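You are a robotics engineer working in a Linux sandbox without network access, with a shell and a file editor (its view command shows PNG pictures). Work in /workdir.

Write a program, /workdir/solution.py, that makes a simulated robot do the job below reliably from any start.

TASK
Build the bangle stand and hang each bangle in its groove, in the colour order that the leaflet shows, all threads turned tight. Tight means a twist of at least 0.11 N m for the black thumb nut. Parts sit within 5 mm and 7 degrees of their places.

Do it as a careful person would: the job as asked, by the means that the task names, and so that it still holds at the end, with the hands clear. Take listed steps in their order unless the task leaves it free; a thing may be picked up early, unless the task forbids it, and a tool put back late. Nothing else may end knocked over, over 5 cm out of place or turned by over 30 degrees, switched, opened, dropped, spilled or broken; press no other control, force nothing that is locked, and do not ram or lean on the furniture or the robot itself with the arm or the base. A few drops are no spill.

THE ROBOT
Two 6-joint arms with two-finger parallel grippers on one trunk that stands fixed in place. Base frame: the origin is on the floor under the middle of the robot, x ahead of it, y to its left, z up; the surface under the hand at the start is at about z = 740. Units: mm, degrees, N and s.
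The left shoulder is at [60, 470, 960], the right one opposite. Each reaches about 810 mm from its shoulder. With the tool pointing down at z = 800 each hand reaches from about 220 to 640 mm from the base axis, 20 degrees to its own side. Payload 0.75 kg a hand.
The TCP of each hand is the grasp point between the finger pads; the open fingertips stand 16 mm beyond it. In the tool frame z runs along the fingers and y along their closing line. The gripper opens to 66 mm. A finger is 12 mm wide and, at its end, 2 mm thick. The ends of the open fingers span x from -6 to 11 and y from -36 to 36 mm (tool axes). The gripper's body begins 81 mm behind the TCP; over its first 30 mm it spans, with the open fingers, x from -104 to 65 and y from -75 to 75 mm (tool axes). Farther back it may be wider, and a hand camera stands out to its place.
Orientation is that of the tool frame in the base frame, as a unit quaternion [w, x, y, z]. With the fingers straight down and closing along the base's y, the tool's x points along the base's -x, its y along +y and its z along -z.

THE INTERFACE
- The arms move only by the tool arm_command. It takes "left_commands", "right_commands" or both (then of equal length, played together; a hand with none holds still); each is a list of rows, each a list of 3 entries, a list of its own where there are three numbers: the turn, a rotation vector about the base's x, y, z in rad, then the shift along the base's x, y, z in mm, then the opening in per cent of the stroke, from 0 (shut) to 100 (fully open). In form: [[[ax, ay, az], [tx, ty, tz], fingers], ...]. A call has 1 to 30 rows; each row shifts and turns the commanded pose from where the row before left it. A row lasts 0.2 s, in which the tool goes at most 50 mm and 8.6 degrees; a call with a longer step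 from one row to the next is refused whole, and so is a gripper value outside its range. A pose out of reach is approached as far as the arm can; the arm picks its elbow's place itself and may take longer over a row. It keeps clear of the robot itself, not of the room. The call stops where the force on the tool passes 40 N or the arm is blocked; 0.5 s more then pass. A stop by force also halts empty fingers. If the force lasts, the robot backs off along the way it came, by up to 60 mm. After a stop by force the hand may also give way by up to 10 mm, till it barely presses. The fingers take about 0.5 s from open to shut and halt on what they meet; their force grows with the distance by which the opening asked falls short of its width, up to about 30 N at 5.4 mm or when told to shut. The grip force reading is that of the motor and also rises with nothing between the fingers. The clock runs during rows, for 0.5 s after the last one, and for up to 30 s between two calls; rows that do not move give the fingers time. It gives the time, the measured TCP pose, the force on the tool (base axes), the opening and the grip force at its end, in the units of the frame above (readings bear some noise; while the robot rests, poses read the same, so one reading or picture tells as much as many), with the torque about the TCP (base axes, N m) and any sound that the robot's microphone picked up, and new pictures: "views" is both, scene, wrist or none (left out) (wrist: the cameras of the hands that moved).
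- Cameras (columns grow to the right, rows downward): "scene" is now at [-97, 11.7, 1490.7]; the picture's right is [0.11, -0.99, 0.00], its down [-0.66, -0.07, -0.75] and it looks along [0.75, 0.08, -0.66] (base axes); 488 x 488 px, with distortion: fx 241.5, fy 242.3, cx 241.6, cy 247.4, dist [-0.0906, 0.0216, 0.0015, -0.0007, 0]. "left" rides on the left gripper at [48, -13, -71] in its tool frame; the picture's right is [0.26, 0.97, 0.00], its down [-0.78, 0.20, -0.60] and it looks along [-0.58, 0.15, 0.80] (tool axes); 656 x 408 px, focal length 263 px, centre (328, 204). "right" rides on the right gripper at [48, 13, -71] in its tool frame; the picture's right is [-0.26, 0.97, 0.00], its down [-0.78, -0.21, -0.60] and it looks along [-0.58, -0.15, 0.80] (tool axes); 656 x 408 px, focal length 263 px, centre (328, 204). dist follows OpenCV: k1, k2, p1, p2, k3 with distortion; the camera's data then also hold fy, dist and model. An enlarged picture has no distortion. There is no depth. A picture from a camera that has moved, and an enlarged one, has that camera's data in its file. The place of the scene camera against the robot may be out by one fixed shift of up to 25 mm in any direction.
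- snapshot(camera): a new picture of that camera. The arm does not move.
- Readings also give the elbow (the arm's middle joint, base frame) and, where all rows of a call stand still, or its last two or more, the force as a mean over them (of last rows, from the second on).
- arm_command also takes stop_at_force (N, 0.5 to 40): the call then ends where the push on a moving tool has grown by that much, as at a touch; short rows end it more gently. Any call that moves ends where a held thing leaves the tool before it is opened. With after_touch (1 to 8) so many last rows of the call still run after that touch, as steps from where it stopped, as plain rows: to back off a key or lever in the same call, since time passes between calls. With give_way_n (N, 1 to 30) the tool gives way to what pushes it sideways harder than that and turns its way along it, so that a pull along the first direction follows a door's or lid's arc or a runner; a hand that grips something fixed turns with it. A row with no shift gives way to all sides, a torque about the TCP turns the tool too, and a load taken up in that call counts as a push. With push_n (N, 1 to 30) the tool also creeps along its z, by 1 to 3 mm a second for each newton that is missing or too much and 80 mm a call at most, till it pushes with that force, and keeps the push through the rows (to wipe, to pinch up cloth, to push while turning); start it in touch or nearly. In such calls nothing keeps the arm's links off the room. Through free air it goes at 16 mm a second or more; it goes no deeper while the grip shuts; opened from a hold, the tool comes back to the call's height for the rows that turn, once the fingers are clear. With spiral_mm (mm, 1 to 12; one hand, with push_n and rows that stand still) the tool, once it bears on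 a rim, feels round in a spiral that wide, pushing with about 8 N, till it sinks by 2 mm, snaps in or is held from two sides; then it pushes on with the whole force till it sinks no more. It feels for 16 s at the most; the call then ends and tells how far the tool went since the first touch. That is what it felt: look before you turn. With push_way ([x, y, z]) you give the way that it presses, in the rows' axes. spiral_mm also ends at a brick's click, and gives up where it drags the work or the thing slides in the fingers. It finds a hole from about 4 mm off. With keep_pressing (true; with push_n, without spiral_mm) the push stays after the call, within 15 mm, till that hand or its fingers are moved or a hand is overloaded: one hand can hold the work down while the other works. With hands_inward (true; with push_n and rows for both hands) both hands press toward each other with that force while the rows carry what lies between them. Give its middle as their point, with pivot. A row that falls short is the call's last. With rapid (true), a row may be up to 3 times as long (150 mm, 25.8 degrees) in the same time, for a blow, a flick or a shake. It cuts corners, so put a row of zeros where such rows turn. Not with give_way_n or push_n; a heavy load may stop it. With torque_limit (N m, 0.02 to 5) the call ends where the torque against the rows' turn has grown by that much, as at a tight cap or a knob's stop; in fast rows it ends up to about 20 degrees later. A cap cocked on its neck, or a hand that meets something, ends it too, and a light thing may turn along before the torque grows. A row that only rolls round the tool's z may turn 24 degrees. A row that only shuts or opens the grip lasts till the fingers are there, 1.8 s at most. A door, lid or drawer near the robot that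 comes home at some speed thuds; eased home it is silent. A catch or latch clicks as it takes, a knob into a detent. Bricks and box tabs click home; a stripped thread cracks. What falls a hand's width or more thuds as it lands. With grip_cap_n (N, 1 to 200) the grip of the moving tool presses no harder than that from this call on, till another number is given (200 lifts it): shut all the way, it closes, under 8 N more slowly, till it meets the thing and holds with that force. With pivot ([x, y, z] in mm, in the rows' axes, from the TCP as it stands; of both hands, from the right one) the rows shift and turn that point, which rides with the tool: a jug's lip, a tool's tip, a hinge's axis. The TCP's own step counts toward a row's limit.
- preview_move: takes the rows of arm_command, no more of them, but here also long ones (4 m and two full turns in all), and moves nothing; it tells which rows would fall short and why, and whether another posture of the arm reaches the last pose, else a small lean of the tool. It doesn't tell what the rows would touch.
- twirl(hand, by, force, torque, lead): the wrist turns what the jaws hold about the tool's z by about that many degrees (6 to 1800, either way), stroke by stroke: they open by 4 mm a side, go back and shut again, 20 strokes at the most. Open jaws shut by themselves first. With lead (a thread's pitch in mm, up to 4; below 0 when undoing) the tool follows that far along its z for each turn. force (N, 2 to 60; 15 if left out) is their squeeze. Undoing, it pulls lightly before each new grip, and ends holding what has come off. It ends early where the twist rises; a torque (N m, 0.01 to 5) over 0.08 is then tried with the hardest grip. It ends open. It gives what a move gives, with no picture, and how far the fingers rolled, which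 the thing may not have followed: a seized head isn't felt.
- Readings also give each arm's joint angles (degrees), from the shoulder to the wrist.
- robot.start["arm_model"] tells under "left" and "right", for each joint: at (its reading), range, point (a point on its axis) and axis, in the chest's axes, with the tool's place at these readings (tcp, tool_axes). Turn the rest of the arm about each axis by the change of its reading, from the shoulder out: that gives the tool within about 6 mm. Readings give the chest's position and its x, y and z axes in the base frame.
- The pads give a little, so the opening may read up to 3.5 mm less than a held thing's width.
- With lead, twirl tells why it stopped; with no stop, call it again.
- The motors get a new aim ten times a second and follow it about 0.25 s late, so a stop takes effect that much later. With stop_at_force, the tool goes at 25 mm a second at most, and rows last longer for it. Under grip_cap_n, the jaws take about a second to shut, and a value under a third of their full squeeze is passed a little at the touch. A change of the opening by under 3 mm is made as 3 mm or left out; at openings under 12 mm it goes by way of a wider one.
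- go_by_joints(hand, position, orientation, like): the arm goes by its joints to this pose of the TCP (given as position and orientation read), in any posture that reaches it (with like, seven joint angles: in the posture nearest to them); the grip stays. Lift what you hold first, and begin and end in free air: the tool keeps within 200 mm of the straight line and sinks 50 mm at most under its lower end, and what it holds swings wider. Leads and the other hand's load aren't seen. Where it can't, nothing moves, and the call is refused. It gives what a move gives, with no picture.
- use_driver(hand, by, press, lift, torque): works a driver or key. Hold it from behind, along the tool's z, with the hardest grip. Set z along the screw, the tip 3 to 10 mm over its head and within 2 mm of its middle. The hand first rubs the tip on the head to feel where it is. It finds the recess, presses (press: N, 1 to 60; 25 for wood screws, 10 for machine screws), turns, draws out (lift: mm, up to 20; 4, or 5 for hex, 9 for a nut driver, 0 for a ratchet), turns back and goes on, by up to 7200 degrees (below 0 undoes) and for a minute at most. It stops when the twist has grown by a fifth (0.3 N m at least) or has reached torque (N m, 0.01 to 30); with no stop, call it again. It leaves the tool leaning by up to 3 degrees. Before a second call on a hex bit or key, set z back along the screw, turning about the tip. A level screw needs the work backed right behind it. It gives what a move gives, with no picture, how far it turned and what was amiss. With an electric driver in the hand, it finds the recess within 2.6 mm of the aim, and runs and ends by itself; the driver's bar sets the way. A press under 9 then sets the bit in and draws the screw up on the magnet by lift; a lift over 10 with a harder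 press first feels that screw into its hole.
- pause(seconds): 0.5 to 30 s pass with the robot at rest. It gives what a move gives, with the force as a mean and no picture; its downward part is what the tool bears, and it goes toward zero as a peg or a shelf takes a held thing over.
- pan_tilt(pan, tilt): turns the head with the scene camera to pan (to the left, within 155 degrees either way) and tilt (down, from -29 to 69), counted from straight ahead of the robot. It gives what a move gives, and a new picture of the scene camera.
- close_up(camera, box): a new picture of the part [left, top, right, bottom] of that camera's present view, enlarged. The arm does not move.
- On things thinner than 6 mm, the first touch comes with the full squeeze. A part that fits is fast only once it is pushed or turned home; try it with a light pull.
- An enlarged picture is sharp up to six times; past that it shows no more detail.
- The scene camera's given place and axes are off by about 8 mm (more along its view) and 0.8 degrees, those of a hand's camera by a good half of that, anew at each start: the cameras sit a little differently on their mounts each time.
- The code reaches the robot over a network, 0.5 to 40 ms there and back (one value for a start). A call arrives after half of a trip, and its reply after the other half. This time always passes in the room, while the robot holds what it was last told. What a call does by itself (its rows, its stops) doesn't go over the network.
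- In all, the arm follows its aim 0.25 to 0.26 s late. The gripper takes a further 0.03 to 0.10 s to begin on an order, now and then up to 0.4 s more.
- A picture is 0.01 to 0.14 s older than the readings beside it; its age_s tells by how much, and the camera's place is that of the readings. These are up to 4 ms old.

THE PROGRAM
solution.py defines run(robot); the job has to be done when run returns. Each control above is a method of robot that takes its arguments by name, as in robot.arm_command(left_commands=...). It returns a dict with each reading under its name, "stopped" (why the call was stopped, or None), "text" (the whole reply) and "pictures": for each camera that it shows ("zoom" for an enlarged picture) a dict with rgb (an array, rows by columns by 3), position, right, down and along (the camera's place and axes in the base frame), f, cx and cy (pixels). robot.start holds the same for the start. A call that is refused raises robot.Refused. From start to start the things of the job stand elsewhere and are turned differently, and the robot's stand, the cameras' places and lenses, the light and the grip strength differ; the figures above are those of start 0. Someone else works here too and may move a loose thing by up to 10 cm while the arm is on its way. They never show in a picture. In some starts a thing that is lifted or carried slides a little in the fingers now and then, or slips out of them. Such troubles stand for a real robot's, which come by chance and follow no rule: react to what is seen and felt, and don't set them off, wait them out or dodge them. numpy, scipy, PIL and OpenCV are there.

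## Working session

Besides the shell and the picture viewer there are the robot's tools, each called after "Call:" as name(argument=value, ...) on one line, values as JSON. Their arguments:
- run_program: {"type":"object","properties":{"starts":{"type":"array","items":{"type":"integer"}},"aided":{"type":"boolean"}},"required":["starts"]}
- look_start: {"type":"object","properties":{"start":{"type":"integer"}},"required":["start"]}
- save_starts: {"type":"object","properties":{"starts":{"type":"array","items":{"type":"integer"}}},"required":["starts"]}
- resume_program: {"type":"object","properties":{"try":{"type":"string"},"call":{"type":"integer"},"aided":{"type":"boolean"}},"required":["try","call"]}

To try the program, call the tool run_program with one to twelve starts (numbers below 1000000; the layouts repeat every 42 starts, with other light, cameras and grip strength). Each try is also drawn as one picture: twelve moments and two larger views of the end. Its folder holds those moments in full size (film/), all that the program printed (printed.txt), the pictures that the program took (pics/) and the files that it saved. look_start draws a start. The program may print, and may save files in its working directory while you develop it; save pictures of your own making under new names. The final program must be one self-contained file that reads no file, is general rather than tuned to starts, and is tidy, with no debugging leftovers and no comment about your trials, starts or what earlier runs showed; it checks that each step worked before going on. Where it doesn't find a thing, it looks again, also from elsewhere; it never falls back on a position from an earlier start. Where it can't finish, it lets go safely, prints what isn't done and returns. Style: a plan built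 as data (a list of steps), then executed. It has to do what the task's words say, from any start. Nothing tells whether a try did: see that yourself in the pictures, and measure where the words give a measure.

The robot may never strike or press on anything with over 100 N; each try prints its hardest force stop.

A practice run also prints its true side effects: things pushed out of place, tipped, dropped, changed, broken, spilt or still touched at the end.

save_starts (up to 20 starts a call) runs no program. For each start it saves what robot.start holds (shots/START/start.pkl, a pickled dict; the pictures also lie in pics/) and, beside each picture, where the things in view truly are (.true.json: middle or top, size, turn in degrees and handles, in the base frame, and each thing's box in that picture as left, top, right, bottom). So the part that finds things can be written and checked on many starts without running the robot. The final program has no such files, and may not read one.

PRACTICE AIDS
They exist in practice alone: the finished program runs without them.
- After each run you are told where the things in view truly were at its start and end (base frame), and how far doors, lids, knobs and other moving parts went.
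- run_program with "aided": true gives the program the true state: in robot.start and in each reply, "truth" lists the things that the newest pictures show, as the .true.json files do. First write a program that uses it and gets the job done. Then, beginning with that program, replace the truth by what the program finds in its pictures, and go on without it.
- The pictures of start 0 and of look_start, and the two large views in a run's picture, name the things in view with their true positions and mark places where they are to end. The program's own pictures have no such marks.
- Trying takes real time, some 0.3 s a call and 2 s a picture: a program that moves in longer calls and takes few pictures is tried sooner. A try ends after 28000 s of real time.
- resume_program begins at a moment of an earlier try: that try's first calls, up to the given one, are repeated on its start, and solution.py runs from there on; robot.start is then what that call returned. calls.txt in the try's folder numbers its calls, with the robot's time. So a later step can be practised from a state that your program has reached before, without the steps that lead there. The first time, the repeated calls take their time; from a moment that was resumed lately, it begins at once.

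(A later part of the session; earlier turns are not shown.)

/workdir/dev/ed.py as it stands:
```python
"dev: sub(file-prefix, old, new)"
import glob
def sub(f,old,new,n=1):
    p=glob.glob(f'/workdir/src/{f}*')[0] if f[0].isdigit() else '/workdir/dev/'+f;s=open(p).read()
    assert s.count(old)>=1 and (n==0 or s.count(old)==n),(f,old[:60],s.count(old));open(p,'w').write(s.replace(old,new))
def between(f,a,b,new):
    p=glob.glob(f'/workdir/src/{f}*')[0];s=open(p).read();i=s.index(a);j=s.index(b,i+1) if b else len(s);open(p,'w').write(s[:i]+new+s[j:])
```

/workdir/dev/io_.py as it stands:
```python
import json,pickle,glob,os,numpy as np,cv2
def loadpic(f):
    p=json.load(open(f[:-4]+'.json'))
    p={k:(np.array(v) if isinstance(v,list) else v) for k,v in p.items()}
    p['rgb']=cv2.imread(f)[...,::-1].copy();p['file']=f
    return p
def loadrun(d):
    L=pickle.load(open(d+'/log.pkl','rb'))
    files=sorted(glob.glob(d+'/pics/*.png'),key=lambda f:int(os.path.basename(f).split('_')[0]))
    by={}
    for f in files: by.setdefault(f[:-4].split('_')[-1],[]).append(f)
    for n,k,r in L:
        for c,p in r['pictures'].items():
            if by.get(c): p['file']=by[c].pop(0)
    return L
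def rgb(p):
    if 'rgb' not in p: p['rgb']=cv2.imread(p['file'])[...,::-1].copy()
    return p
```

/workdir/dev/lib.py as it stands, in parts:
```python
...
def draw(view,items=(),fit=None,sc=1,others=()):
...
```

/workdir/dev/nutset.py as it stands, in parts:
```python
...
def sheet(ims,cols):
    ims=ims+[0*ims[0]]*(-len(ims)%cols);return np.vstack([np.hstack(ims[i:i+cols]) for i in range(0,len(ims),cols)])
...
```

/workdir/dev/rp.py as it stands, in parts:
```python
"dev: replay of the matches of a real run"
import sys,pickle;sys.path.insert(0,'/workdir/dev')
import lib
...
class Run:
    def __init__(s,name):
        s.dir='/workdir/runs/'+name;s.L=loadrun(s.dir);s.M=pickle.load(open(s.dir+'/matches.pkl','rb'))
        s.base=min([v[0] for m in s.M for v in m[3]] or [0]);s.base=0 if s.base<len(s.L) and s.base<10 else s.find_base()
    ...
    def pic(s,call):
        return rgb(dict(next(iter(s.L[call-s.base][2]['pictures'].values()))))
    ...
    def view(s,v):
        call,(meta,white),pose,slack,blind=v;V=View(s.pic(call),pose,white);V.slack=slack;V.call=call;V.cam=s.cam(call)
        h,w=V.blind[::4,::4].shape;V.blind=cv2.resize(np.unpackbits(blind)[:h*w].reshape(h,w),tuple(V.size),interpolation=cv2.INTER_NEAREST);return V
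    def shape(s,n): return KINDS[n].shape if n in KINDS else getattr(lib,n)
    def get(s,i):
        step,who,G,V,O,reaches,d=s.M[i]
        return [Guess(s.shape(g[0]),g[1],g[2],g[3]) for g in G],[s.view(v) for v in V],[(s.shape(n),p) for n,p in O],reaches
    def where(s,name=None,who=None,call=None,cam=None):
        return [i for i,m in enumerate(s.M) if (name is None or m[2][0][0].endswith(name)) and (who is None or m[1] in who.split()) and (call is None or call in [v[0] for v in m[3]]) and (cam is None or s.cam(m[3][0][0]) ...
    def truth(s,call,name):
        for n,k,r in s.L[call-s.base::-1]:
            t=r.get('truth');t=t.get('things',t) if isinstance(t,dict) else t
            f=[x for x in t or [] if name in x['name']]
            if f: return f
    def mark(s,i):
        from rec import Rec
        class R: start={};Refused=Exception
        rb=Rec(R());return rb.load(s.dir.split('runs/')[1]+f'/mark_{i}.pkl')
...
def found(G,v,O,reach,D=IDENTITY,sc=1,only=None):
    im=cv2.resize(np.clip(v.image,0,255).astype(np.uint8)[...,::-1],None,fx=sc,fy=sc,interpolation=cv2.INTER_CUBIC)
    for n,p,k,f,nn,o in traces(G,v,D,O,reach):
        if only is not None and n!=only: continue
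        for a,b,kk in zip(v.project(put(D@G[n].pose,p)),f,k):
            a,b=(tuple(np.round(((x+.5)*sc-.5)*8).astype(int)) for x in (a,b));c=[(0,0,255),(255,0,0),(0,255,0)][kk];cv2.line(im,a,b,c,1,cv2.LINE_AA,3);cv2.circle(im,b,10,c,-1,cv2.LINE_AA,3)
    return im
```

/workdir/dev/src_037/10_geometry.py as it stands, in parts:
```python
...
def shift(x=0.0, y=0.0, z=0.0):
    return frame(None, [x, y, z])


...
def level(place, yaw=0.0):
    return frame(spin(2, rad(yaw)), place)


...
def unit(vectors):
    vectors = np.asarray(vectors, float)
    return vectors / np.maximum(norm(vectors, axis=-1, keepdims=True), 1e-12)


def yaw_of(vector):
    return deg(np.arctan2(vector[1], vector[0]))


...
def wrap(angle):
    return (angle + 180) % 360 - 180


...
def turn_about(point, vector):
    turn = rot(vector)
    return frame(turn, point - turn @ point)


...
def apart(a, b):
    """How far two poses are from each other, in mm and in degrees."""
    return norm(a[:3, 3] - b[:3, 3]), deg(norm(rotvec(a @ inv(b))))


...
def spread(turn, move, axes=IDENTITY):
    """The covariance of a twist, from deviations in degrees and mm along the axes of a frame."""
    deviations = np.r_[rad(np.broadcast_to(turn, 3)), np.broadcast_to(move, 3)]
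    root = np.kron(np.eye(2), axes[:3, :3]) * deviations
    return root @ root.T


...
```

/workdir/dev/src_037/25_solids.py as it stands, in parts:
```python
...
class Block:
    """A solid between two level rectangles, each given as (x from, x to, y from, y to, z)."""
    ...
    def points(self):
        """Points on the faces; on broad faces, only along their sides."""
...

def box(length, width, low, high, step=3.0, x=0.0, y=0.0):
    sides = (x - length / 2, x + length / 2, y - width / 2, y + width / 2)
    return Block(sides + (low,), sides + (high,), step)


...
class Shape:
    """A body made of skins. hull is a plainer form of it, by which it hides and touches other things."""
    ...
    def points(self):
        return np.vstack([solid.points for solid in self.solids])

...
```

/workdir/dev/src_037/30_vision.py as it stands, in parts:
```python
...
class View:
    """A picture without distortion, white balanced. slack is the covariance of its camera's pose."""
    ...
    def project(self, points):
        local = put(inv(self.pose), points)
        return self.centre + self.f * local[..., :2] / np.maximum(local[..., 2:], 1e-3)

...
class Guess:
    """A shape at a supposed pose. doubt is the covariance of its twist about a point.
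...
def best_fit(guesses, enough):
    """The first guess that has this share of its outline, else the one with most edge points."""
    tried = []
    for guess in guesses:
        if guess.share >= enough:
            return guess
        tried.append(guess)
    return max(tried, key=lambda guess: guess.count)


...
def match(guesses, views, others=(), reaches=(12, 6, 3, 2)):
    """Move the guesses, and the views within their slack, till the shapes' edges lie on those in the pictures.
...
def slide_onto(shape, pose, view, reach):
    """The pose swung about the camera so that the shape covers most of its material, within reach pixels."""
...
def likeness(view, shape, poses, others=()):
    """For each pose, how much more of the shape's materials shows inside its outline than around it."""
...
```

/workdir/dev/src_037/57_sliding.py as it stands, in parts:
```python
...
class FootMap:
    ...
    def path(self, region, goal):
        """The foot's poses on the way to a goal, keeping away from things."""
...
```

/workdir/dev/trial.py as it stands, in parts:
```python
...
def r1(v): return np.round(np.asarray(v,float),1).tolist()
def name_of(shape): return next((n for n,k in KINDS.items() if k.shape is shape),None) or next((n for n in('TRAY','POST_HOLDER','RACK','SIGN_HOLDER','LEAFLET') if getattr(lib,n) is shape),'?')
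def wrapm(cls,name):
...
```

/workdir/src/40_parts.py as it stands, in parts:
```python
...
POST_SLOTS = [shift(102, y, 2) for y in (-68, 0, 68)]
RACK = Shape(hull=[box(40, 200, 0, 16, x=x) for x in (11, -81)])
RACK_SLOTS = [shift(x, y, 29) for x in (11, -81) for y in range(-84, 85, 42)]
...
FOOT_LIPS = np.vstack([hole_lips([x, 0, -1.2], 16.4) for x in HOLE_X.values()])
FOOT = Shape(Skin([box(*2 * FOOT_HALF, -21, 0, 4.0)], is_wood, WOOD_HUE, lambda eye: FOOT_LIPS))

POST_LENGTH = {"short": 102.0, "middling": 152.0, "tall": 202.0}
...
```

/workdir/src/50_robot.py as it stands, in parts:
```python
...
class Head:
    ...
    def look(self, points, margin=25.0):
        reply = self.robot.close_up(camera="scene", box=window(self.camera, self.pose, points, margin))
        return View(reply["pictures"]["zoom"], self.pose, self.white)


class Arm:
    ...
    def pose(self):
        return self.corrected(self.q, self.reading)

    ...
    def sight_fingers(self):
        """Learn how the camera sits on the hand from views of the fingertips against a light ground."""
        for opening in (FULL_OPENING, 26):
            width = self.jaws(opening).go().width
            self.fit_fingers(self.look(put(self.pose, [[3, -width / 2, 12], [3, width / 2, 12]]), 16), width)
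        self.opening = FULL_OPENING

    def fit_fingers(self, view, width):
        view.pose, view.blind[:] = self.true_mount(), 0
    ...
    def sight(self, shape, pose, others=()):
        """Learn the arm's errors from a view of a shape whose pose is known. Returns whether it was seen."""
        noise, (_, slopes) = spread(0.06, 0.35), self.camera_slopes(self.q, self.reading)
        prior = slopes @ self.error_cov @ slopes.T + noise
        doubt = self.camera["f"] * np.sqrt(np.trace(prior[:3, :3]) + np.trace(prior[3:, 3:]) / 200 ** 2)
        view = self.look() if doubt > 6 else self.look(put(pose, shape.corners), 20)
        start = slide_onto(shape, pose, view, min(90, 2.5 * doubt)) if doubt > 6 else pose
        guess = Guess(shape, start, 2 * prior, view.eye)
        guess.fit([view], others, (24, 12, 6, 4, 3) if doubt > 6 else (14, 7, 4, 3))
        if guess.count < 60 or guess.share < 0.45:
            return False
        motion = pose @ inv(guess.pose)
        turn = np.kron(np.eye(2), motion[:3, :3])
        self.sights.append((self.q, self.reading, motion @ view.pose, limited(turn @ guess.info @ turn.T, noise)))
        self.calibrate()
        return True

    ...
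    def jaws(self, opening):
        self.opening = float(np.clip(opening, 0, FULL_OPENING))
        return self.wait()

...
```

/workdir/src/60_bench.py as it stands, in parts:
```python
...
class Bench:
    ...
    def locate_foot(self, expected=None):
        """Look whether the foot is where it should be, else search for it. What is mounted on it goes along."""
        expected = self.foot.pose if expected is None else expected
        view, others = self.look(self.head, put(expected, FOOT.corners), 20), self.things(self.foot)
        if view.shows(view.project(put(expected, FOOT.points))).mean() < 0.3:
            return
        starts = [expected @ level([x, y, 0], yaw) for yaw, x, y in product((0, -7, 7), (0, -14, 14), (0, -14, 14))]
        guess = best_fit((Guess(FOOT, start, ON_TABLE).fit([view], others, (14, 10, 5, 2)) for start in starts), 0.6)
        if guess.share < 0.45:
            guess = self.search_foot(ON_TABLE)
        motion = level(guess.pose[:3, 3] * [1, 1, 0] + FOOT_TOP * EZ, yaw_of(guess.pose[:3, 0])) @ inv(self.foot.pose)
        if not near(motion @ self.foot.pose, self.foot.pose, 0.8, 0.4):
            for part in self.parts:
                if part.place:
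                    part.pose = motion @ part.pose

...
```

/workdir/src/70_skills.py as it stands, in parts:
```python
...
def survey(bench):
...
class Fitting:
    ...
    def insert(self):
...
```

View /tmp/v.jpg

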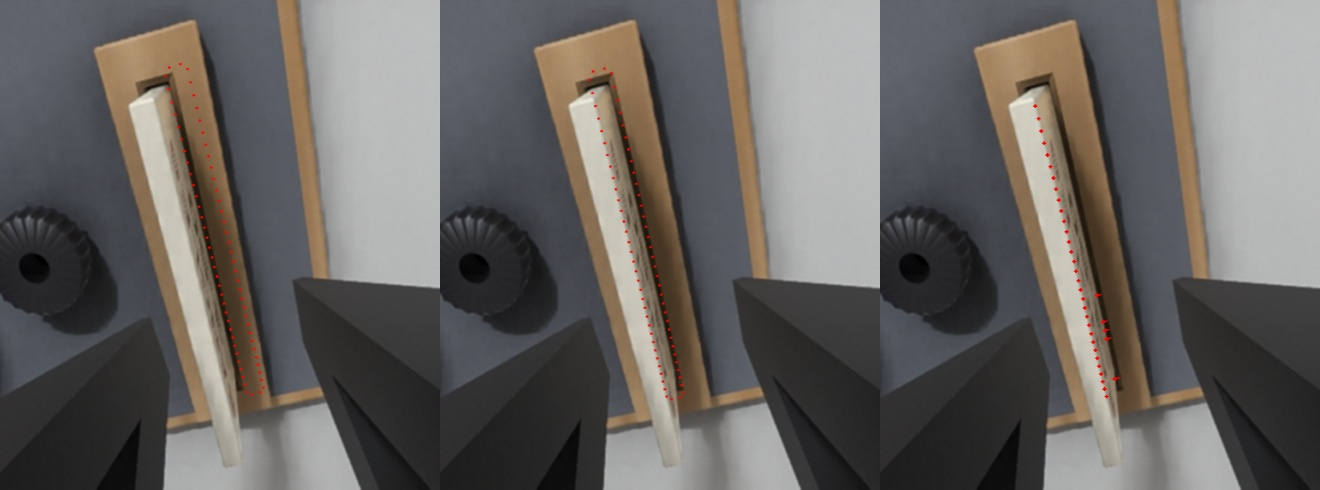

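```bash
cd /workdir; cat > dev/t_a.py <<'EOF'
from rp import *
R=Run('037_start205');ims=[]
I=R.where(name='sign',call=113)
G,V,O,re=R.get(I[0]);print(R.truth(113,'sign'),R.truth(113,'foot'));print(put(G[0].start,G[0].shape.middle).round(1),yaw_of(G[0].start[:3,0]))
b=R.mark(2);print(b.foot.pose[:3,3].round(1),[ (p[:3,3].round(1),round(yaw_of(p[:3,0]),1)) for s,p in b.fixtures if s is TRAY]);print([p.pose[:3,3].round(1) for p in b.parts if p.name=='sign'])
for i in (4,5): print([a.error[:14].round(2) for a in R.mark(i).arms][1])
a=draw(V[0],[(s,p) for s,p in O if s in(SIGN_HOLDER,) or s is KINDS['nut'].shape],others=[],sc=1.2)
b=cv2.imread(R.dir+'/survey.jpg');print(b.shape)
cv2.imwrite('/tmp/v.jpg',np.hstack([a,b[450:450+a.shape[0],650:1220]]))
EOF
/tmp/py t_a.py | cut -c1-500; grep -n "sight right" runs/037_start205/log.txt | head -12 | cut -c1-200
```

```text
[{'name': 'price sign', 'centre': [556.0, -287.0, 772.0], 'size': [66.0, 4.0, 44.0], 'yaw': -84.0, 'tilt': 0, 'foot_top_z': [750.0, 794.0]}] [{'name': 'bangle stand foot', 'centre': [344.0, 26.0, 752.0], 'size': [160.0, 240.0, 24.0], 'yaw': -16.0, 'tilt': 0, 'foot_top_z': [740.0, 764.0]}]
[ 583.8 -283.9  772.1] 5.978992692171096
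[481.5  81.7 764. ] [(array([468.6, 393.6, 748. ]), np.float64(-4.0)), (array([ 476.2, -231.5,  748. ]), np.float64(5.5))]
[array([ 583.8, -283.9,  750.1])]
[-0.03 -0.   -0.01  0.07 -0.   -0.03 -3.81  3.02 -9.17 -0.03 -0.06  6.88  6.7  -0.43]
[-0.03 -0.   -0.01  0.07 -0.   -0.03 -3.81  3.02 -9.17 -0.03 -0.06  6.88  6.7  -0.43]
(1220, 1220, 3)
35:    57 sight right True 0.76 153 chg [36.5, 5.7] res [[6.4, 1.1]]
37:    60 sight right False 0.36 45 chg [0.0, 0.0] res [[6.4, 1.1]]
39:    63 sight right True 0.56 75 chg [36.4, 3.0] res [[36.1, 7.1]]
41:    66 sight right True 0.62 96 chg [16.4, 1.6] res [[12.8, 2.7]]
43:    69 sight right True 0.66 135 chg [5.1, 1.0] res [[3.9, 0.9]]
45:    72 sight right True 0.88 247 chg [7.1, 1.0] res [[4.1, 0.6]]
47:    75 sight right False 0.38 94 chg [0.0, 0.0] res [[4.1, 0.6]]
```

View /tmp/v.jpg

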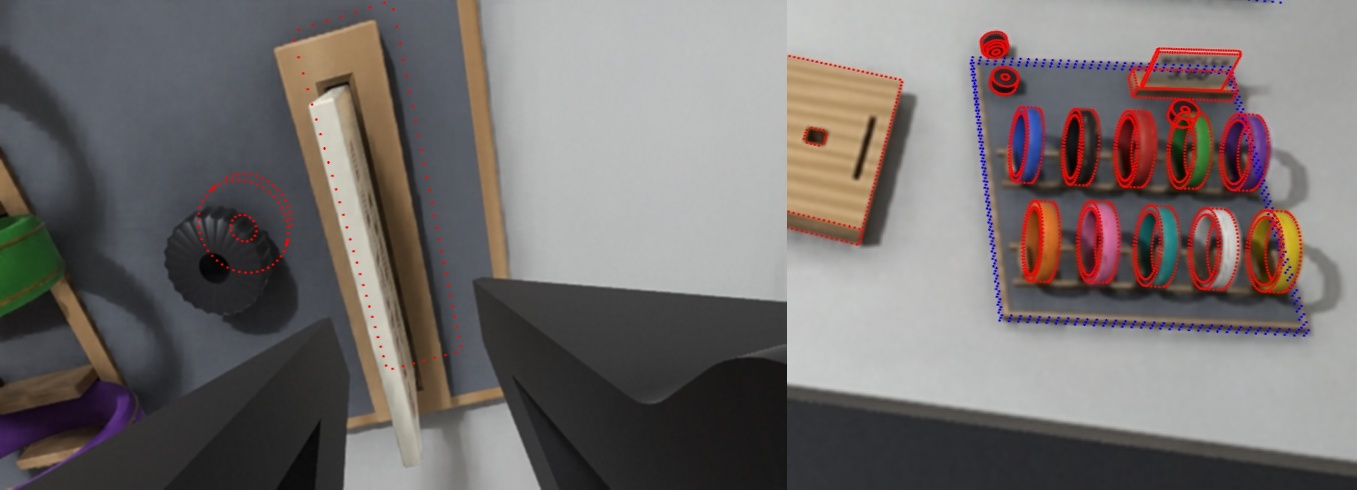

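```bash
cd /workdir; sed -n 8,52p runs/037_start205/log.txt | cut -c1-150 | grep -v travel; cat > dev/t_a.py <<'EOF'
from rp import *
from nutset import sheet
R=Run('037_start205');ims=[]
for i in R.where(name='foot',who='sight',cam=('right',))[:7]:
    G,V,O,re=R.get(i);P=R.M[i][2][0][4]
    im=draw(V[0],[(G[0].shape,P)],others=O)
    cv2.polylines(im,[V[0].project(put(G[0].start,FOOT.corners[4:])).astype(np.int32)],True,(255,0,0),1)
    ims.append(cv2.resize(im,(492,306)))
cv2.imwrite('/tmp/v.jpg',sheet(ims,3))
EOF
/tmp/py t_a.py
```

```text
    16   identify short roll [503.6, 396.1, 760.0] 1.72
    16 find short roll [468.6, 393.6, 748.0] ([499.7, 391.9, 764.1], [-0.0, 0.0, 1.0])
    18   identify nut [605.2, -125.5, 754.8] 1.5
    18 find nut [476.2, -231.5, 748.0] ([611.7, -127.3, 749.7], [0.0, -1.0, -0.0])
    20   identify nut [562.2, -134.5, 754.8] 1.4
    20 find nut [476.2, -231.5, 748.0] ([562.2, -134.1, 757.4], [-0.0, -0.0, 1.0])
    22   identify nut [390.2, -32.5, 754.8] 0.0
    23   identify nut [551.2, -282.5, 751.0] 1.38
    23 find nut [476.2, -231.5, 748.0] ([547.8, -280.1, 757.1], [0.0, -0.0, 1.0])
== 3 calibrate the left arm (call 24, sim 5, real 35, cpu 6)
    31 sight left True 1.0 158 chg [22.9, 1.6] res [[0.4, 0.1]]
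    34 sight left True 1.0 169 chg [2.1, 0.6] res [[1.3, 0.3]]
    37 sight left True 1.0 230 chg [1.9, 0.2] res [[0.2, 0.0]]
    40 sight left True 1.0 224 chg [0.9, 0.3] res [[0.1, 0.0]]
    43 sight left True 1.0 179 chg [0.4, 0.1] res [[1.2, 0.2]]
    46 sight left True 1.0 278 chg [0.3, 0.1] res [[0.3, 0.2], [0.2, 0.1], [3.3, 0.6], [1.7, 0.2], [0.6, 0.1], [0.2, 0.0], [1.0, 0.1], [0.2, 0.0]]
    49 sight left True 1.0 123 chg [0.2, 0.0] res [[0.1, 0.0]]
== 4 calibrate the right arm (call 50, sim 34, real 75, cpu 7)
    57 sight right True 0.76 153 chg [36.5, 5.7] res [[6.4, 1.1]]
    60 sight right False 0.36 45 chg [0.0, 0.0] res [[6.4, 1.1]]
    63 sight right True 0.56 75 chg [36.4, 3.0] res [[36.1, 7.1]]
    66 sight right True 0.62 96 chg [16.4, 1.6] res [[12.8, 2.7]]
    69 sight right True 0.66 135 chg [5.1, 1.0] res [[3.9, 0.9]]
    72 sight right True 0.88 247 chg [7.1, 1.0] res [[4.1, 0.6]]
    75 sight right False 0.38 94 chg [0.0, 0.0] res [[4.1, 0.6]]
== 5 set the foot where both arms reach it (call 76, sim 59, real 113, cpu 9)
    77 slide left [-96.1, -0.1, 10.1] to [371.5, 31.7] 74.5 11
    82 settle [-0.2, 1.5, -0.6] -> [-1.1, 0.1, 0.3] 0.5 n 1 
```

View /tmp/v.jpg

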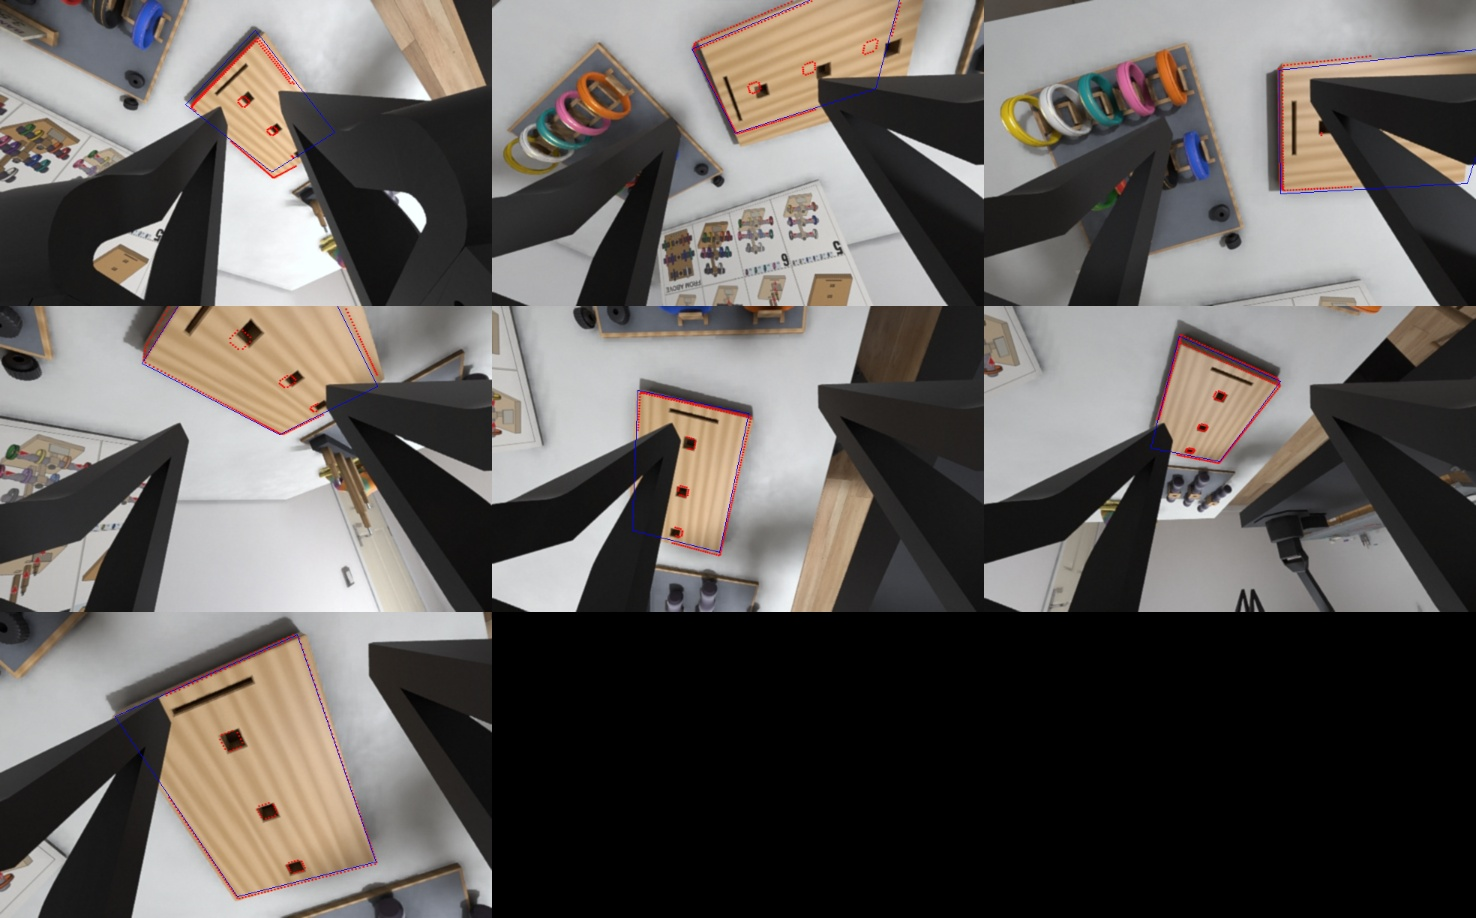

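```bash
cd /workdir/runs; for d in 037_start20*; do echo -n "$d: "; awk '/^== 5/{printf "|| "} /sight (left|right)/{printf "%s%s ", $5, ($4=="True"?"":"F")}' $d/log.txt | cut -c1-260; echo; done; for d in 037_start20*; do echo -n "$d: "; awk '/ foot \[/{for(i=1;i<=NF;i++) if($i=="vs") printf "%s ", $(i-1)}' $d/log.txt | cut -c1-200; echo; done
```

```text
037_start200: 0.97 1.0 1.0 1.0 1.0 1.0 1.0 1.0 1.0 0.99 0.99 1.0 0.99 1.0 || 0.94 1.0 0.98 1.0 0.97 1.0 0.98 1.0 

037_start201: 1.0 1.0 1.0 1.0 0.99 1.0 1.0 0.8 0.87 0.73 0.98 0.88 1.0 1.0 || 0.99 0.87 0.85 1.0 0.86 1.0 0.88 1.0 1.0 

037_start202: 1.0 1.0 1.0 1.0 1.0 1.0 1.0 0.95 0.99 0.99 0.99 0.94 1.0 1.0 || 1.0 1.0 0.99 1.0 0.99 0.96 1.0 0.96 1.0 

037_start203: 0.99 1.0 1.0 0.99 1.0 1.0 1.0 0.87 1.0 1.0 1.0 1.0 1.0 1.0 || 0.93 0.85 0.85 0.85 0.85 0.85 

037_start204: 1.0 1.0 0.99 1.0 0.98 1.0 0.95 0.99 1.0 1.0 0.99 1.0 1.0 1.0 || 0.85 0.76 

037_start205: 1.0 1.0 1.0 1.0 1.0 1.0 1.0 0.76 0.36F 0.56 0.62 0.66 0.88 0.38F || 0.93 

037_start206: 1.0 1.0 0.99 1.0 1.0 0.93 1.0 0.99 0.99 1.0 0.99 1.0 1.0 1.0 || 0.92 1.0 0.98 1.0 0.99 1.0 1.0 1.0 1.0 

037_start207: 1.0 1.0 1.0 1.0 1.0 1.0 1.0 1.0 0.99 1.0 1.0 1.0 1.0 1.0 || 0.94 1.0 1.0 0.99 1.0 1.0 0.99 1.0 0.5F 0.64 

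037_start200: 0.95 1.0 1.0 1.0 1.0 1.0 

037_start201: 1.0 0.99 0.99 0.99 0.97 0.99 0.99 0.91 0.99 1.0 1.0 1.0 1.0 1.0 

037_start202: 1.0 0.99 1.0 0.93 1.0 1.0 

037_start203: 0.97 0.99 1.0 1.0 1.0 0.89 0.83 0.81 0.87 

037_start204: 0.98 0.97 0.99 1.0 0.99 1.0 1.0 1.0 0.66 0.68 0.17 0.71 0.73 0.63 0.65 

037_start205: 0.86 0.99 0.99 1.0 1.0 1.0 1.0 1.0 1.0 1.0 1.0 1.0 1.0 1.0 1.0 1.0 

037_start206: 0.97 0.94 0.99 1.0 1.0 1.0 1.0 1.0 1.0 1.0 1.0 1.0 1.0 1.0 1.0 

037_start207: 1.0 0.99 1.0 0.87 0.91 0.87 0.93 0.94 0.93 0.91 1.0 0.57 0.71 
```

```bash
cd /workdir; python - <<'EOF'
import sys;sys.path.insert(0,'/workdir/dev')
from ed import *
between('50','        start = slide_onto(shape, pose, view, min(90','        motion = pose @ inv(guess.pose)','''        starts = [pose]
        if doubt > 6:
            way = unit(put(pose, shape.middle) - view.eye)
            starts = (slide_onto(shape, shift(*depth * way) @ turn_about(view.eye, rad(roll) * way) @ pose, view,
                                 min(90, 2.5 * doubt)) for depth, roll in product((0, -20, 20), (0, -4, 4)))
        reaches = (24, 12, 6, 4, 3) if doubt > 6 else (14, 7, 4, 3)
        guess = best_fit((Guess(shape, start, 2 * prior, view.eye).fit([view], others, reaches) for start in starts), 0.95)
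        if guess.count < 60 or guess.share < 0.82:
            return False
''')
sub('50',"        self.opening = FULL_OPENING\n\n    def fit_fingers","        self.jaws(FULL_OPENING).go()\n\n    def fit_fingers")
EOF
cat > dev/t_a.py <<'EOF'
from rp import *
for n in range(200,208):
  R=Run(f'037_start{n}')
  for cam in('left','right'):
    i=R.where(name='foot',who='sight',cam=(cam,))[0]
    G,V,O,re=R.get(i);g=G[0];view=V[0];way=unit(put(g.start,FOOT.middle)-view.eye)
    S=[Guess(FOOT,slide_onto(FOOT,shift(*d*way)@turn_about(view.eye,rad(r)*way)@g.start,view,40),g.doubt,g.about).fit(V,O,re) for d,r in product((0,-20,20),(0,-4,4))]
    b=max(S,key=lambda g:g.count);print(n,cam,[f'{s.share:.2f}/{s.count}' for s in S],np.round(apart(b.pose,R.M[i][2][0][4]),1))
EOF
/tmp/py t_a.py | tr -d "'"; awk '/^== 5/{p=1} /^== 8/{p=0} p' runs/037_start204/log.txt | grep -v settle | cut -c1-150 | head -32
```

```text
200 left [0.97/130, 0.97/130, 1.00/134, 0.97/129, 0.97/129, 0.97/129, 1.00/134, 1.00/134, 1.00/134] [2.2 1.6]
200 right [1.00/126, 1.00/126, 1.00/126, 1.00/126, 1.00/126, 1.00/126, 1.00/127, 1.00/127, 1.00/126] [0.8 0.8]
201 left [1.00/137, 1.00/137, 1.00/137, 1.00/137, 1.00/137, 1.00/137, 1.00/137, 1.00/137, 1.00/137] [0.2 0.1]
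201 right [0.80/140, 0.78/139, 0.80/140, 0.80/140, 0.79/139, 0.80/137, 0.83/145, 0.78/140, 0.82/143] [1.9 0.8]
202 left [1.00/171, 1.00/171, 1.00/171, 1.00/171, 1.00/171, 1.00/171, 1.00/171, 1.00/171, 1.00/171] [0. 0.]
202 right [0.93/166, 0.96/169, 0.97/170, 0.95/168, 0.94/167, 0.95/169, 0.97/170, 0.95/168, 0.97/170] [0.1 0.1]
203 left [0.99/173, 1.00/172, 1.00/175, 1.00/174, 0.99/173, 1.00/172, 0.99/171, 1.00/173, 0.99/175] [1.9 1.3]
203 right [0.87/167, 0.87/166, 0.89/170, 0.88/168, 0.89/168, 0.92/176, 0.87/166, 0.87/166, 0.90/168] [0.5 0.3]
204 left [1.00/160, 1.00/160, 1.00/161, 1.00/159, 1.00/160, 1.00/160, 1.00/160, 1.00/160, 1.00/160] [0.3 0.1]
204 right [0.99/148, 0.99/148, 0.99/148, 0.99/148, 0.99/148, 0.99/148, 0.99/148, 0.99/148, 0.99/148] [0. 0.]
205 left [1.00/158, 1.00/158, 1.00/158, 1.00/158, 1.00/158, 1.00/158, 1.00/158, 1.00/158, 1.00/158] [0. 0.]
205 right [0.76/153, 0.76/153, 0.76/153, 1.00/135, 0.72/135, 1.00/134, 0.75/152, 0.75/153, 1.00/137] [0.1 0.1]
206 left [1.00/181, 1.00/181, 1.00/181, 1.00/181, 1.00/180, 1.00/181, 1.00/180, 1.00/180, 1.00/181] [0.3 0.2]
206 right [0.99/157, 0.99/157, 0.99/157, 0.99/157, 0.99/157, 0.99/157, 0.99/157, 0.99/157, 0.99/157] [0. 0.]
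207 left [1.00/155, 1.00/155, 1.00/155, 0.99/154, 1.00/154, 0.99/154, 1.00/155, 1.00/155, 1.00/156] [0.1 0.1]
207 right [1.00/129, 1.00/129, 1.00/129, 1.00/129, 1.00/129, 1.00/128, 1.00/129, 1.00/129, 1.00/129] [0.3 0.1]
== 5 set the foot where both arms reach it (call 75, sim 62, real 112, cpu 9)
    76 slide right [-96.1, 2.7, 9.0] to [404.7, -48.7] 85.3 17
    77 travel right [451.3, -105.7, 818.0] tilt 0 q [44, 49, 58, -2, 72, -36] off [1.4, 0.3, 4.5]
    84 grip 46.8
    86 foot [535.7, -126.8] -4.9 0.98 vs expected [6.6, 5.0]
    88 foot [507.4, -109.4] 16.4 0.97 vs expected [1.4, 0.8]
    90 foot [471.7, -110.2] 34.5 0.99 vs expected [0.5, 0.0]
    92 foot [464.7, -112.1] 45.2 1.0 vs expected [2.5, 2.1]
    94 foot [457.2, -102.7] 53.6 0.99 vs expected [9.3, 7.7]
    96 foot [429.2, -97.3] 73.4 1.0 vs expected [5.7, 4.4]
    98 foot [411.4, -89.9] 84.2 1.0 vs expected [0.2, 0.2]
   100 foot [402.0, -70.7] 90.4 1.0 vs expected [7.2, 4.9]
   102 foot [387.4, -30.9] 96.8 0.66 vs expected [1.0, 8.5]
   104 foot [386.5, -36.9] 94.1 0.68 vs expected [9.9, 7.0]
   106 foot [380.7, -42.2] 87.9 0.17 vs expected [13.6, 1.2]
   108 foot [383.7, -42.0] 89.3 0.71 vs expected [2.9, 2.5]
   110 foot [384.8, -41.5] 89.8 0.73 vs expected [1.9, 1.7]
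== 6 put the sign in its place (call 113, sim 93, real 178, cpu 13)
   114 travel left [234.6, 211.4, 1036.3] tilt 44 q [52, -36, 137, 3, 35, -1] off [-0.2, -0.6, 2.2]
   116 sight left True 0.85 239 chg [1.4, 0.0] res [[1.3, 0.2]]
   118 travel right [623.2, -435.8, 844.6] tilt 8 q [6, 46, 60, -1, 66, 85] off [0.9, 1.5, 3.2]
   119 sight_part [-0.9, -0.6, -1.2] 0.5 1.0 70
   125 grip 3.5
   127 grip 3.0
   129 travel right [387.2, -146.5, 834.0] tilt 0 q [47, 34, 85, -2, 61, 44] off [-1.0, 1.9, -4.0]
   133 measure [(0.83, 225), (0.77, 223)] chg [2.5, 1.6] at [1.7, 3.2, 26.1] [1.3, 1.2, -0.2] drift [0.6, 0.4, 0.7] par [0.4, 0.3]
   138 measure [(0.81, 211), (0.76, 198)] chg [0.5, 0.1] at [-1.2, 0.1, 13.0] [-0.5, 0.6, 0.3] drift [0.7, 0.4, 0.7] par [0.3, 0.1]
   146 measure [(0.68, 113), (0.72, 192)] chg [0.4, 0.4] at [-0.4, -0.1, 0.7] [-0.4, 0.1, 0.1] drift [0.7, 0.5, 1.0] par [0.2, 0.2]
   151 measure [(0.89, 239), (0.76, 240)] chg [0.8, 0.9] at [-0.4, 0.0, 0.7] [-0.3, 0.8, 0.2] drift [1.1, 0.6, 1.0] par [0.0, 0.1]
== 7 put the short post in its place (call 151, sim 129, real 252, cpu 15)
   152 travel right [278.7, -284.8, 1036.3] tilt 44 q [26, -31, 134, 36, 46, -60] off [-0.5, 1.4, 1.5]
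   153 foot [384.3, -41.6] 89.8 0.63 vs expected [1.2, 0.2]
```

```bash
cd /workdir; cat > dev/t_a.py <<'EOF'
from rp import *
R=Run('037_start204');ims=[]
b=R.mark(2);print('edge',b.edge[:2,3].round(),round(yaw_of(b.edge[:3,0])),'foot',b.foot.pose[:2,3].round(1),R.truth(20,'foot')[0]['centre'])
for c in (100,102,110,153):
    I=R.where(name='foot',who='locate_foot',call=c);i=I[-1];G,V,O,re=R.get(i);match(G,V,O,re)
    print(c,len(I),R.truth(c,'foot')[0]['centre'],R.truth(c,'foot')[0]['yaw'],G[0].pose[:2,3].round(1),round(yaw_of(G[0].pose[:3,0]),1))
    im=draw(V[0],[(FOOT,G[0].pose)],others=O);ims.append(im)
cv2.imwrite('/tmp/v.jpg',np.hstack(ims[1:]))
EOF
/tmp/py t_a.py
```

```text
edge [327.   0.] 0 foot [ 544.7 -128.7] [552.0, -109.0, 752.0]
100 3 [409.0, -52.0, 752.0] 1.0 [402.  -70.7] 90.4
102 19 [384.0, -14.0, 752.0] 7.0 [387.4 -30.9] 96.8
110 1 [394.0, -23.0, 751.0] 0.0 [384.8 -41.5] 89.8
153 1 [394.0, -23.0, 751.0] 0.0 [384.3 -41.6] 89.8
```

View /tmp/v.jpg

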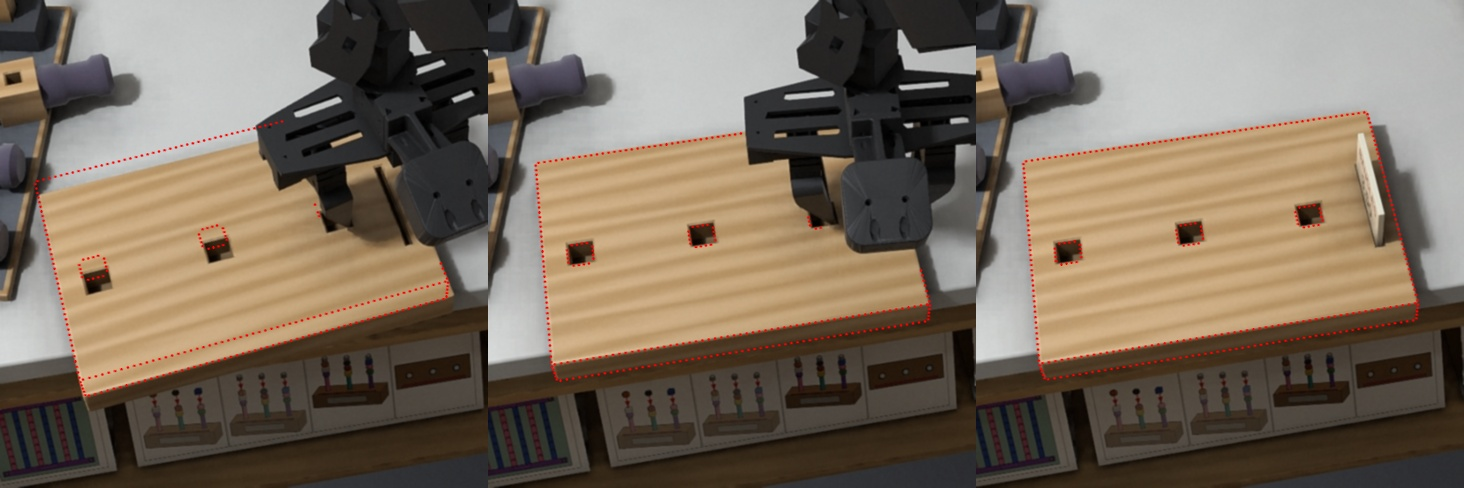

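```bash
cd /workdir; python - <<'EOF'
import sys;sys.path.insert(0,'/workdir/dev')
from ed import *
sub('30','''else the one with most edge points."""''','''else the best of all."""''')
sub('30','return max(tried, key=lambda guess: guess.count)','return max(tried, key=lambda guess: guess.share ** 2 * guess.count)')
sub('60','''        starts = [expected @ level([x, y, 0], yaw) for yaw, x, y in product((0, -7, 7), (0, -14, 14), (0, -14, 14))]
        guess = best_fit((Guess(FOOT, start, ON_TABLE).fit([view], others, (14, 10, 5, 2)) for start in starts), 0.6)
''','''        starts = [expected @ level([x, y, 0], yaw) for yaw, x, y in product((0, -7, 7), (0, -14, 14), (0, -14, 14))]
        guess = best_fit((Guess(FOOT, start, ON_TABLE).fit([view], others, (reach, 5, 2))
                          for start in starts for reach in (6, 14)), 0.85)
''')
EOF
cat > dev/t_a.py <<'EOF'
from rp import *
import time
for n in (203,204,207,201):
  R=Run(f'037_start{n}');seen=set();out=[];t0=time.process_time()
  for i in R.where(name='foot',who='locate_foot'):
    c=R.M[i][3][0][0]
    if c in seen: continue
    seen.add(c);G,V,O,re=R.get(i);expected=G[0].start
    starts = [expected @ level([x, y, 0], yaw) for yaw, x, y in product((0, -7, 7), (0, -14, 14), (0, -14, 14))]
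    g=best_fit((Guess(FOOT, start, ON_TABLE).fit(V, O, (reach, 5, 2)) for start in starts for reach in (6, 14)), 0.85)
    t=R.truth(c,'foot')[0];out.append((c,g.share,*(g.pose[:2,3]-t['centre'][:2]),wrap(2*(yaw_of(g.pose[:3,0])-t['yaw']-90))/2))
  A=np.array(out);A[:,2:]-=np.median(A[:,2:],axis=0);print(n,len(A),round(time.process_time()-t0),'low',(A[:,1]<.85).sum(),'bad',A[abs(A[:,2:]).max(1)>2.5].round(1).tolist())
EOF
/tmp/py t_a.py
```

```text
203 40 3 low 2 bad []
204 36 16 low 12 bad [[104.0, 0.7, 9.9, 1.4, 0.3], [113.0, 0.7, -12.4, 0.9, 0.1], [128.0, 0.7, -12.4, 0.8, 0.1], [130.0, 0.7, -12.4, 0.8, 0.2], [163.0, 0.6, -12.7, 0.8, 0.1], [165.0, 0.8, -12.6, 0.8, 0.1]]
207 103 9 low 3 bad [[1720.0, 0.1, -11.3, -105.0, -24.2]]
201 100 4 low 0 bad []
```

```bash
cd /workdir; cat > dev/t_c.py <<'EOF'
from rp import *
im=cv2.imread('/workdir/runs/037_start203/survey.jpg');cv2.imwrite('/tmp/v.jpg',im[300:900,0:700])
EOF
/tmp/py t_c.py
```

```text
(no output)
```

View /tmp/v.jpg

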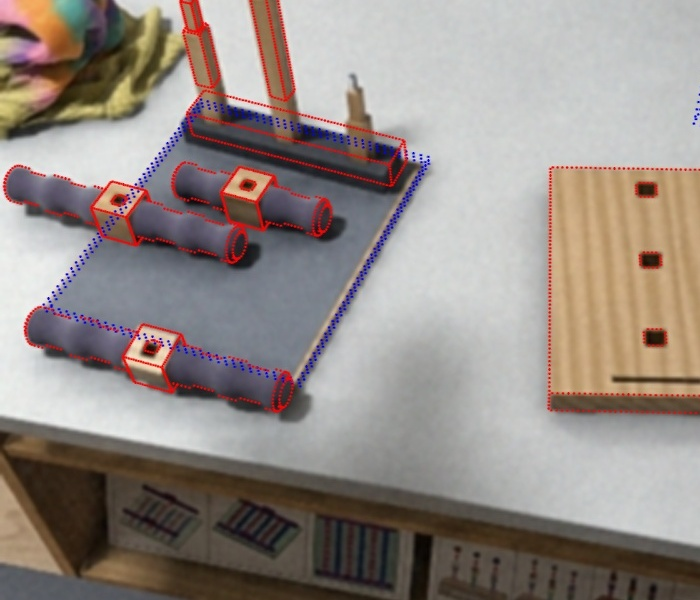

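```bash
cd /workdir; cat > dev/t_c.py <<'EOF'
from rp import *
R=Run('037_start204');ims=[]
for c in (104,113):
    i=R.where(name='foot',who='locate_foot',call=c)[0];G,V,O,re=R.get(i);expected=G[0].start
    starts = [expected @ level([x, y, 0], yaw) for yaw, x, y in product((0, -7, 7), (0, -14, 14), (0, -14, 14))]
    S=[Guess(FOOT, start, ON_TABLE).fit(V, O, (reach, 5, 2)) for start in starts for reach in (6, 14)]
    S.sort(key=lambda g:-g.share**2*g.count);U=[]
    for g in S:
        if all(apart(g.pose,u.pose)[0]>3 for u in U): U.append(g)
    print(R.truth(c,'foot')[0]['centre'],[(u.pose[:2,3].round().tolist(),round(float(u.share),2),int(u.count)) for u in U[:3]])
ims=[found([u],V[0],O,2,sc=1.5) for u in U[:2]]
cv2.imwrite('/tmp/v.jpg',np.hstack(ims)[100:650])
EOF
/tmp/py t_c.py
```

```text
[384.0, -19.0, 751.0] [([386.0, -37.0], 0.68, 138), ([376.0, -52.0], 0.46, 114), ([388.0, -52.0], 0.39, 85)]
[394.0, -23.0, 751.0] [([374.0, -41.0], 0.68, 170), ([385.0, -41.0], 0.65, 174), ([397.0, -41.0], 0.63, 131)]
```

View /tmp/v.jpg

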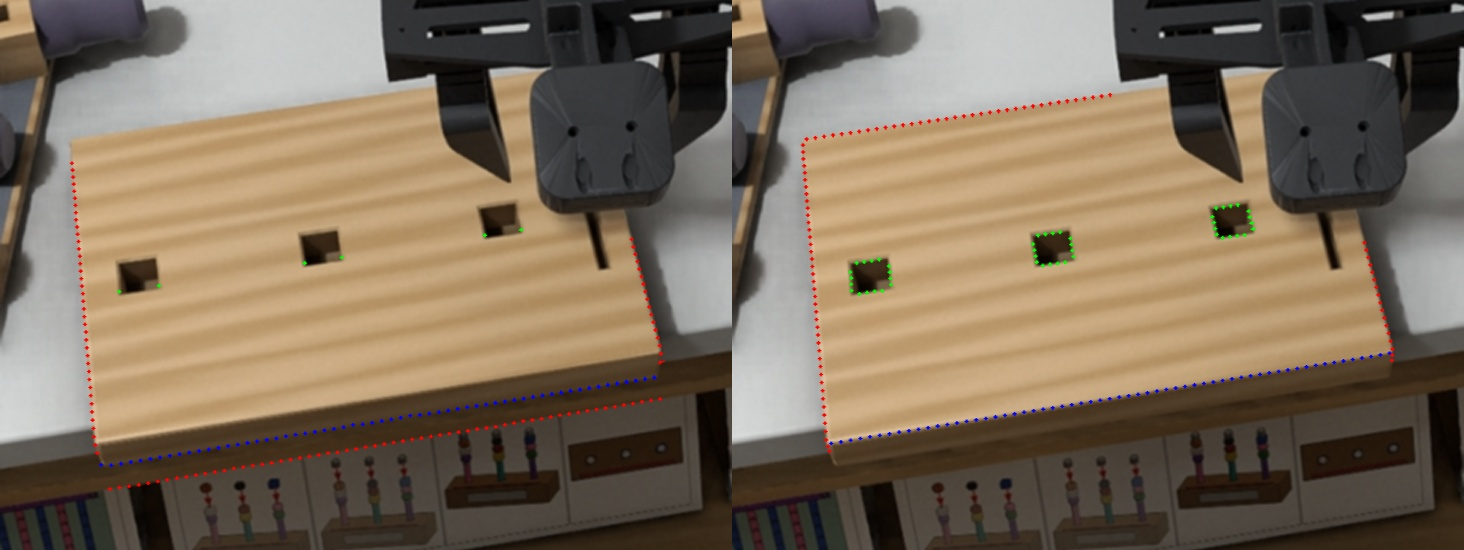

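```bash
cd /workdir; python - <<'EOF'
import sys;sys.path.insert(0,'/workdir/dev')
from ed import *
sub('25','''def box(length, width, low, high, step=3.0, x=0.0, y=0.0):
    sides = (x - length / 2, x + length / 2, y - width / 2, y + width / 2)
    return Block(sides + (low,), sides + (high,), step)''','''def box(length, width, low, high, step=3.0, x=0.0, y=0.0, open_ends=()):
    sides = (x - length / 2, x + length / 2, y - width / 2, y + width / 2)
    return Block(sides + (low,), sides + (high,), step, open_ends)''')
sub('40','''FOOT = Shape(Skin([box(*2 * FOOT_HALF, -21, 0, 4.0)], is_wood, WOOD_HUE, lambda eye: FOOT_LIPS))
''','''FOOT, FOOT_FACE = (Shape(Skin([box(*2 * FOOT_HALF, -21, 0, 4.0, open_ends=unseen)], is_wood, WOOD_HUE,
                              lambda eye: FOOT_LIPS)) for unseen in ([], [0]))
''')
sub('60','guess = best_fit((Guess(FOOT, start, ON_TABLE)','guess = best_fit((Guess(FOOT_FACE, start, ON_TABLE)')
sub('40','''RACK = Shape(''','''FULL_HOLDER = Shape(*POST_HOLDER.skins, Skin([box(16, 16, 24, 58, x=102, y=y, open_ends=[1]) for y in (-68, 0, 68)],
                                             is_wood, WOOD_HUE))
RACK = Shape(''')
sub('trial.py',"for n in('TRAY',","for n in('FOOT_FACE','FULL_HOLDER','TRAY',")
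EOF
sed -i 's/g=best_fit((Guess(FOOT,/g=best_fit((Guess(FOOT_FACE,/' dev/t_a.py; /tmp/py t_a.py
cat > dev/t_c.py <<'EOF'
from rp import *
import glob,os
for d in sorted(glob.glob('/workdir/runs/0[23]*')):
    if not os.path.exists(d+'/mark_2.pkl') or not os.path.exists(d+'/matches.pkl'): continue
    try: R=Run(os.path.basename(d));b=R.mark(2)
    except Exception as e: print(d[-12:],'skip');continue
    left=b.fixtures[0][1];c=[i for i,(n,k,r) in enumerate(R.L[:8]) if n=='close_up'][3]
    v=View(R.pic(c),b.head.pose,b.head.white)
    poses=[left@shift(x=x) for x in range(-40,41,2)];s=likeness(v,FULL_HOLDER,poses);p=poses[s.argmax()]
    g=Guess(FULL_HOLDER,p,spread([.02,.02,1],[3,3,.05])).fit([v],(),(5,3,2))
    ft=R.truth(8,'foot')[0]['centre'];off=b.foot.pose[:2,3]-ft[:2];P=np.mean([t['centre'][:2] for t in R.truth(8,'post')],axis=0)+off
    print(d[-12:],'x',2*s.argmax()-40,round(s.max(),2),'fit',(inv(left)@g.pose)[:2,3].round(1),round(g.share,2),'true',(put(inv(left),[*P,748])-[102,0,0])[:2].round(1))
EOF
/tmp/py t_c.py
```

```text
203 40 2 low 0 bad []
204 36 11 low 4 bad []
207 103 9 low 4 bad [[1720.0, 0.1, -20.9, -97.9, -21.5]]
201 100 4 low 0 bad []
/028_start46 x 0 0.58 fit [-0.1 -1.2] 0.8 true [-0.3 -0.6]
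/028_start48 x 2 0.56 fit [1.7 0. ] 0.71 true [ 2.3 -1.3]
/028_start51 x 0 0.61 fit [-0.5  0.4] 0.86 true [-0.5  0.5]
/028_start84 x -2 0.75 fit [-2.   0.1] 0.8 true [-3.2  0.3]
029_start126 x -2 0.65 fit [-2.7 -0.3] 0.72 true [-1.1  1.4]
/029_start88 x 0 0.56 fit [-0.2 -1.2] 0.83 true [-2.9 -0.7]
/029_start90 x 2 0.78 fit [1.7 0.2] 0.75 true [-0.1 -0.1]
/029_start93 x -2 0.84 fit [-1.3 -0.2] 0.94 true [-3.6  0.8]
030_start130 x 0 0.66 fit [-0.7 -1.7] 0.79 true [ 3.1 -1.5]
030_start134 x 0 0.83 fit [ 0.6 -0.5] 0.91 true [ 7.6 -1. ]
030_start135 x -2 0.62 fit [-1.2 -0.3] 0.86 true [ 3.3 -0.3]
030_start168 x 0 0.75 fit [-0.4 -0.4] 0.87 true [-1.7 -1.1]
037_start200 x 0 0.58 fit [-0.9  0. ] 0.91 true [-1.3 -1.1]
037_start201 x -2 0.82 fit [-2.3 -0.8] 0.92 true [-4.9 -0.4]
037_start202 x -2 0.81 fit [-1.7 -0.1] 0.87 true [-2.8 -0.5]
037_start203 x -12 0.77 fit [-11.6  -0.4] 0.88 true [-14.9  -0.2]
037_start204 x -2 0.83 fit [-1.1  0.4] 0.93 true [-0.7 -0.3]
037_start205 x 2 0.8 fit [ 1.9 -0.1] 0.91 true [ 5.2 -1.1]
037_start206 x -2 0.83 fit [-1.  -0.4] 0.93 true [ 2.6 -1.6]
037_start207 x -2 0.73 fit [-1.3 -0.5] 0.84 true [-1.2  1.6]
```

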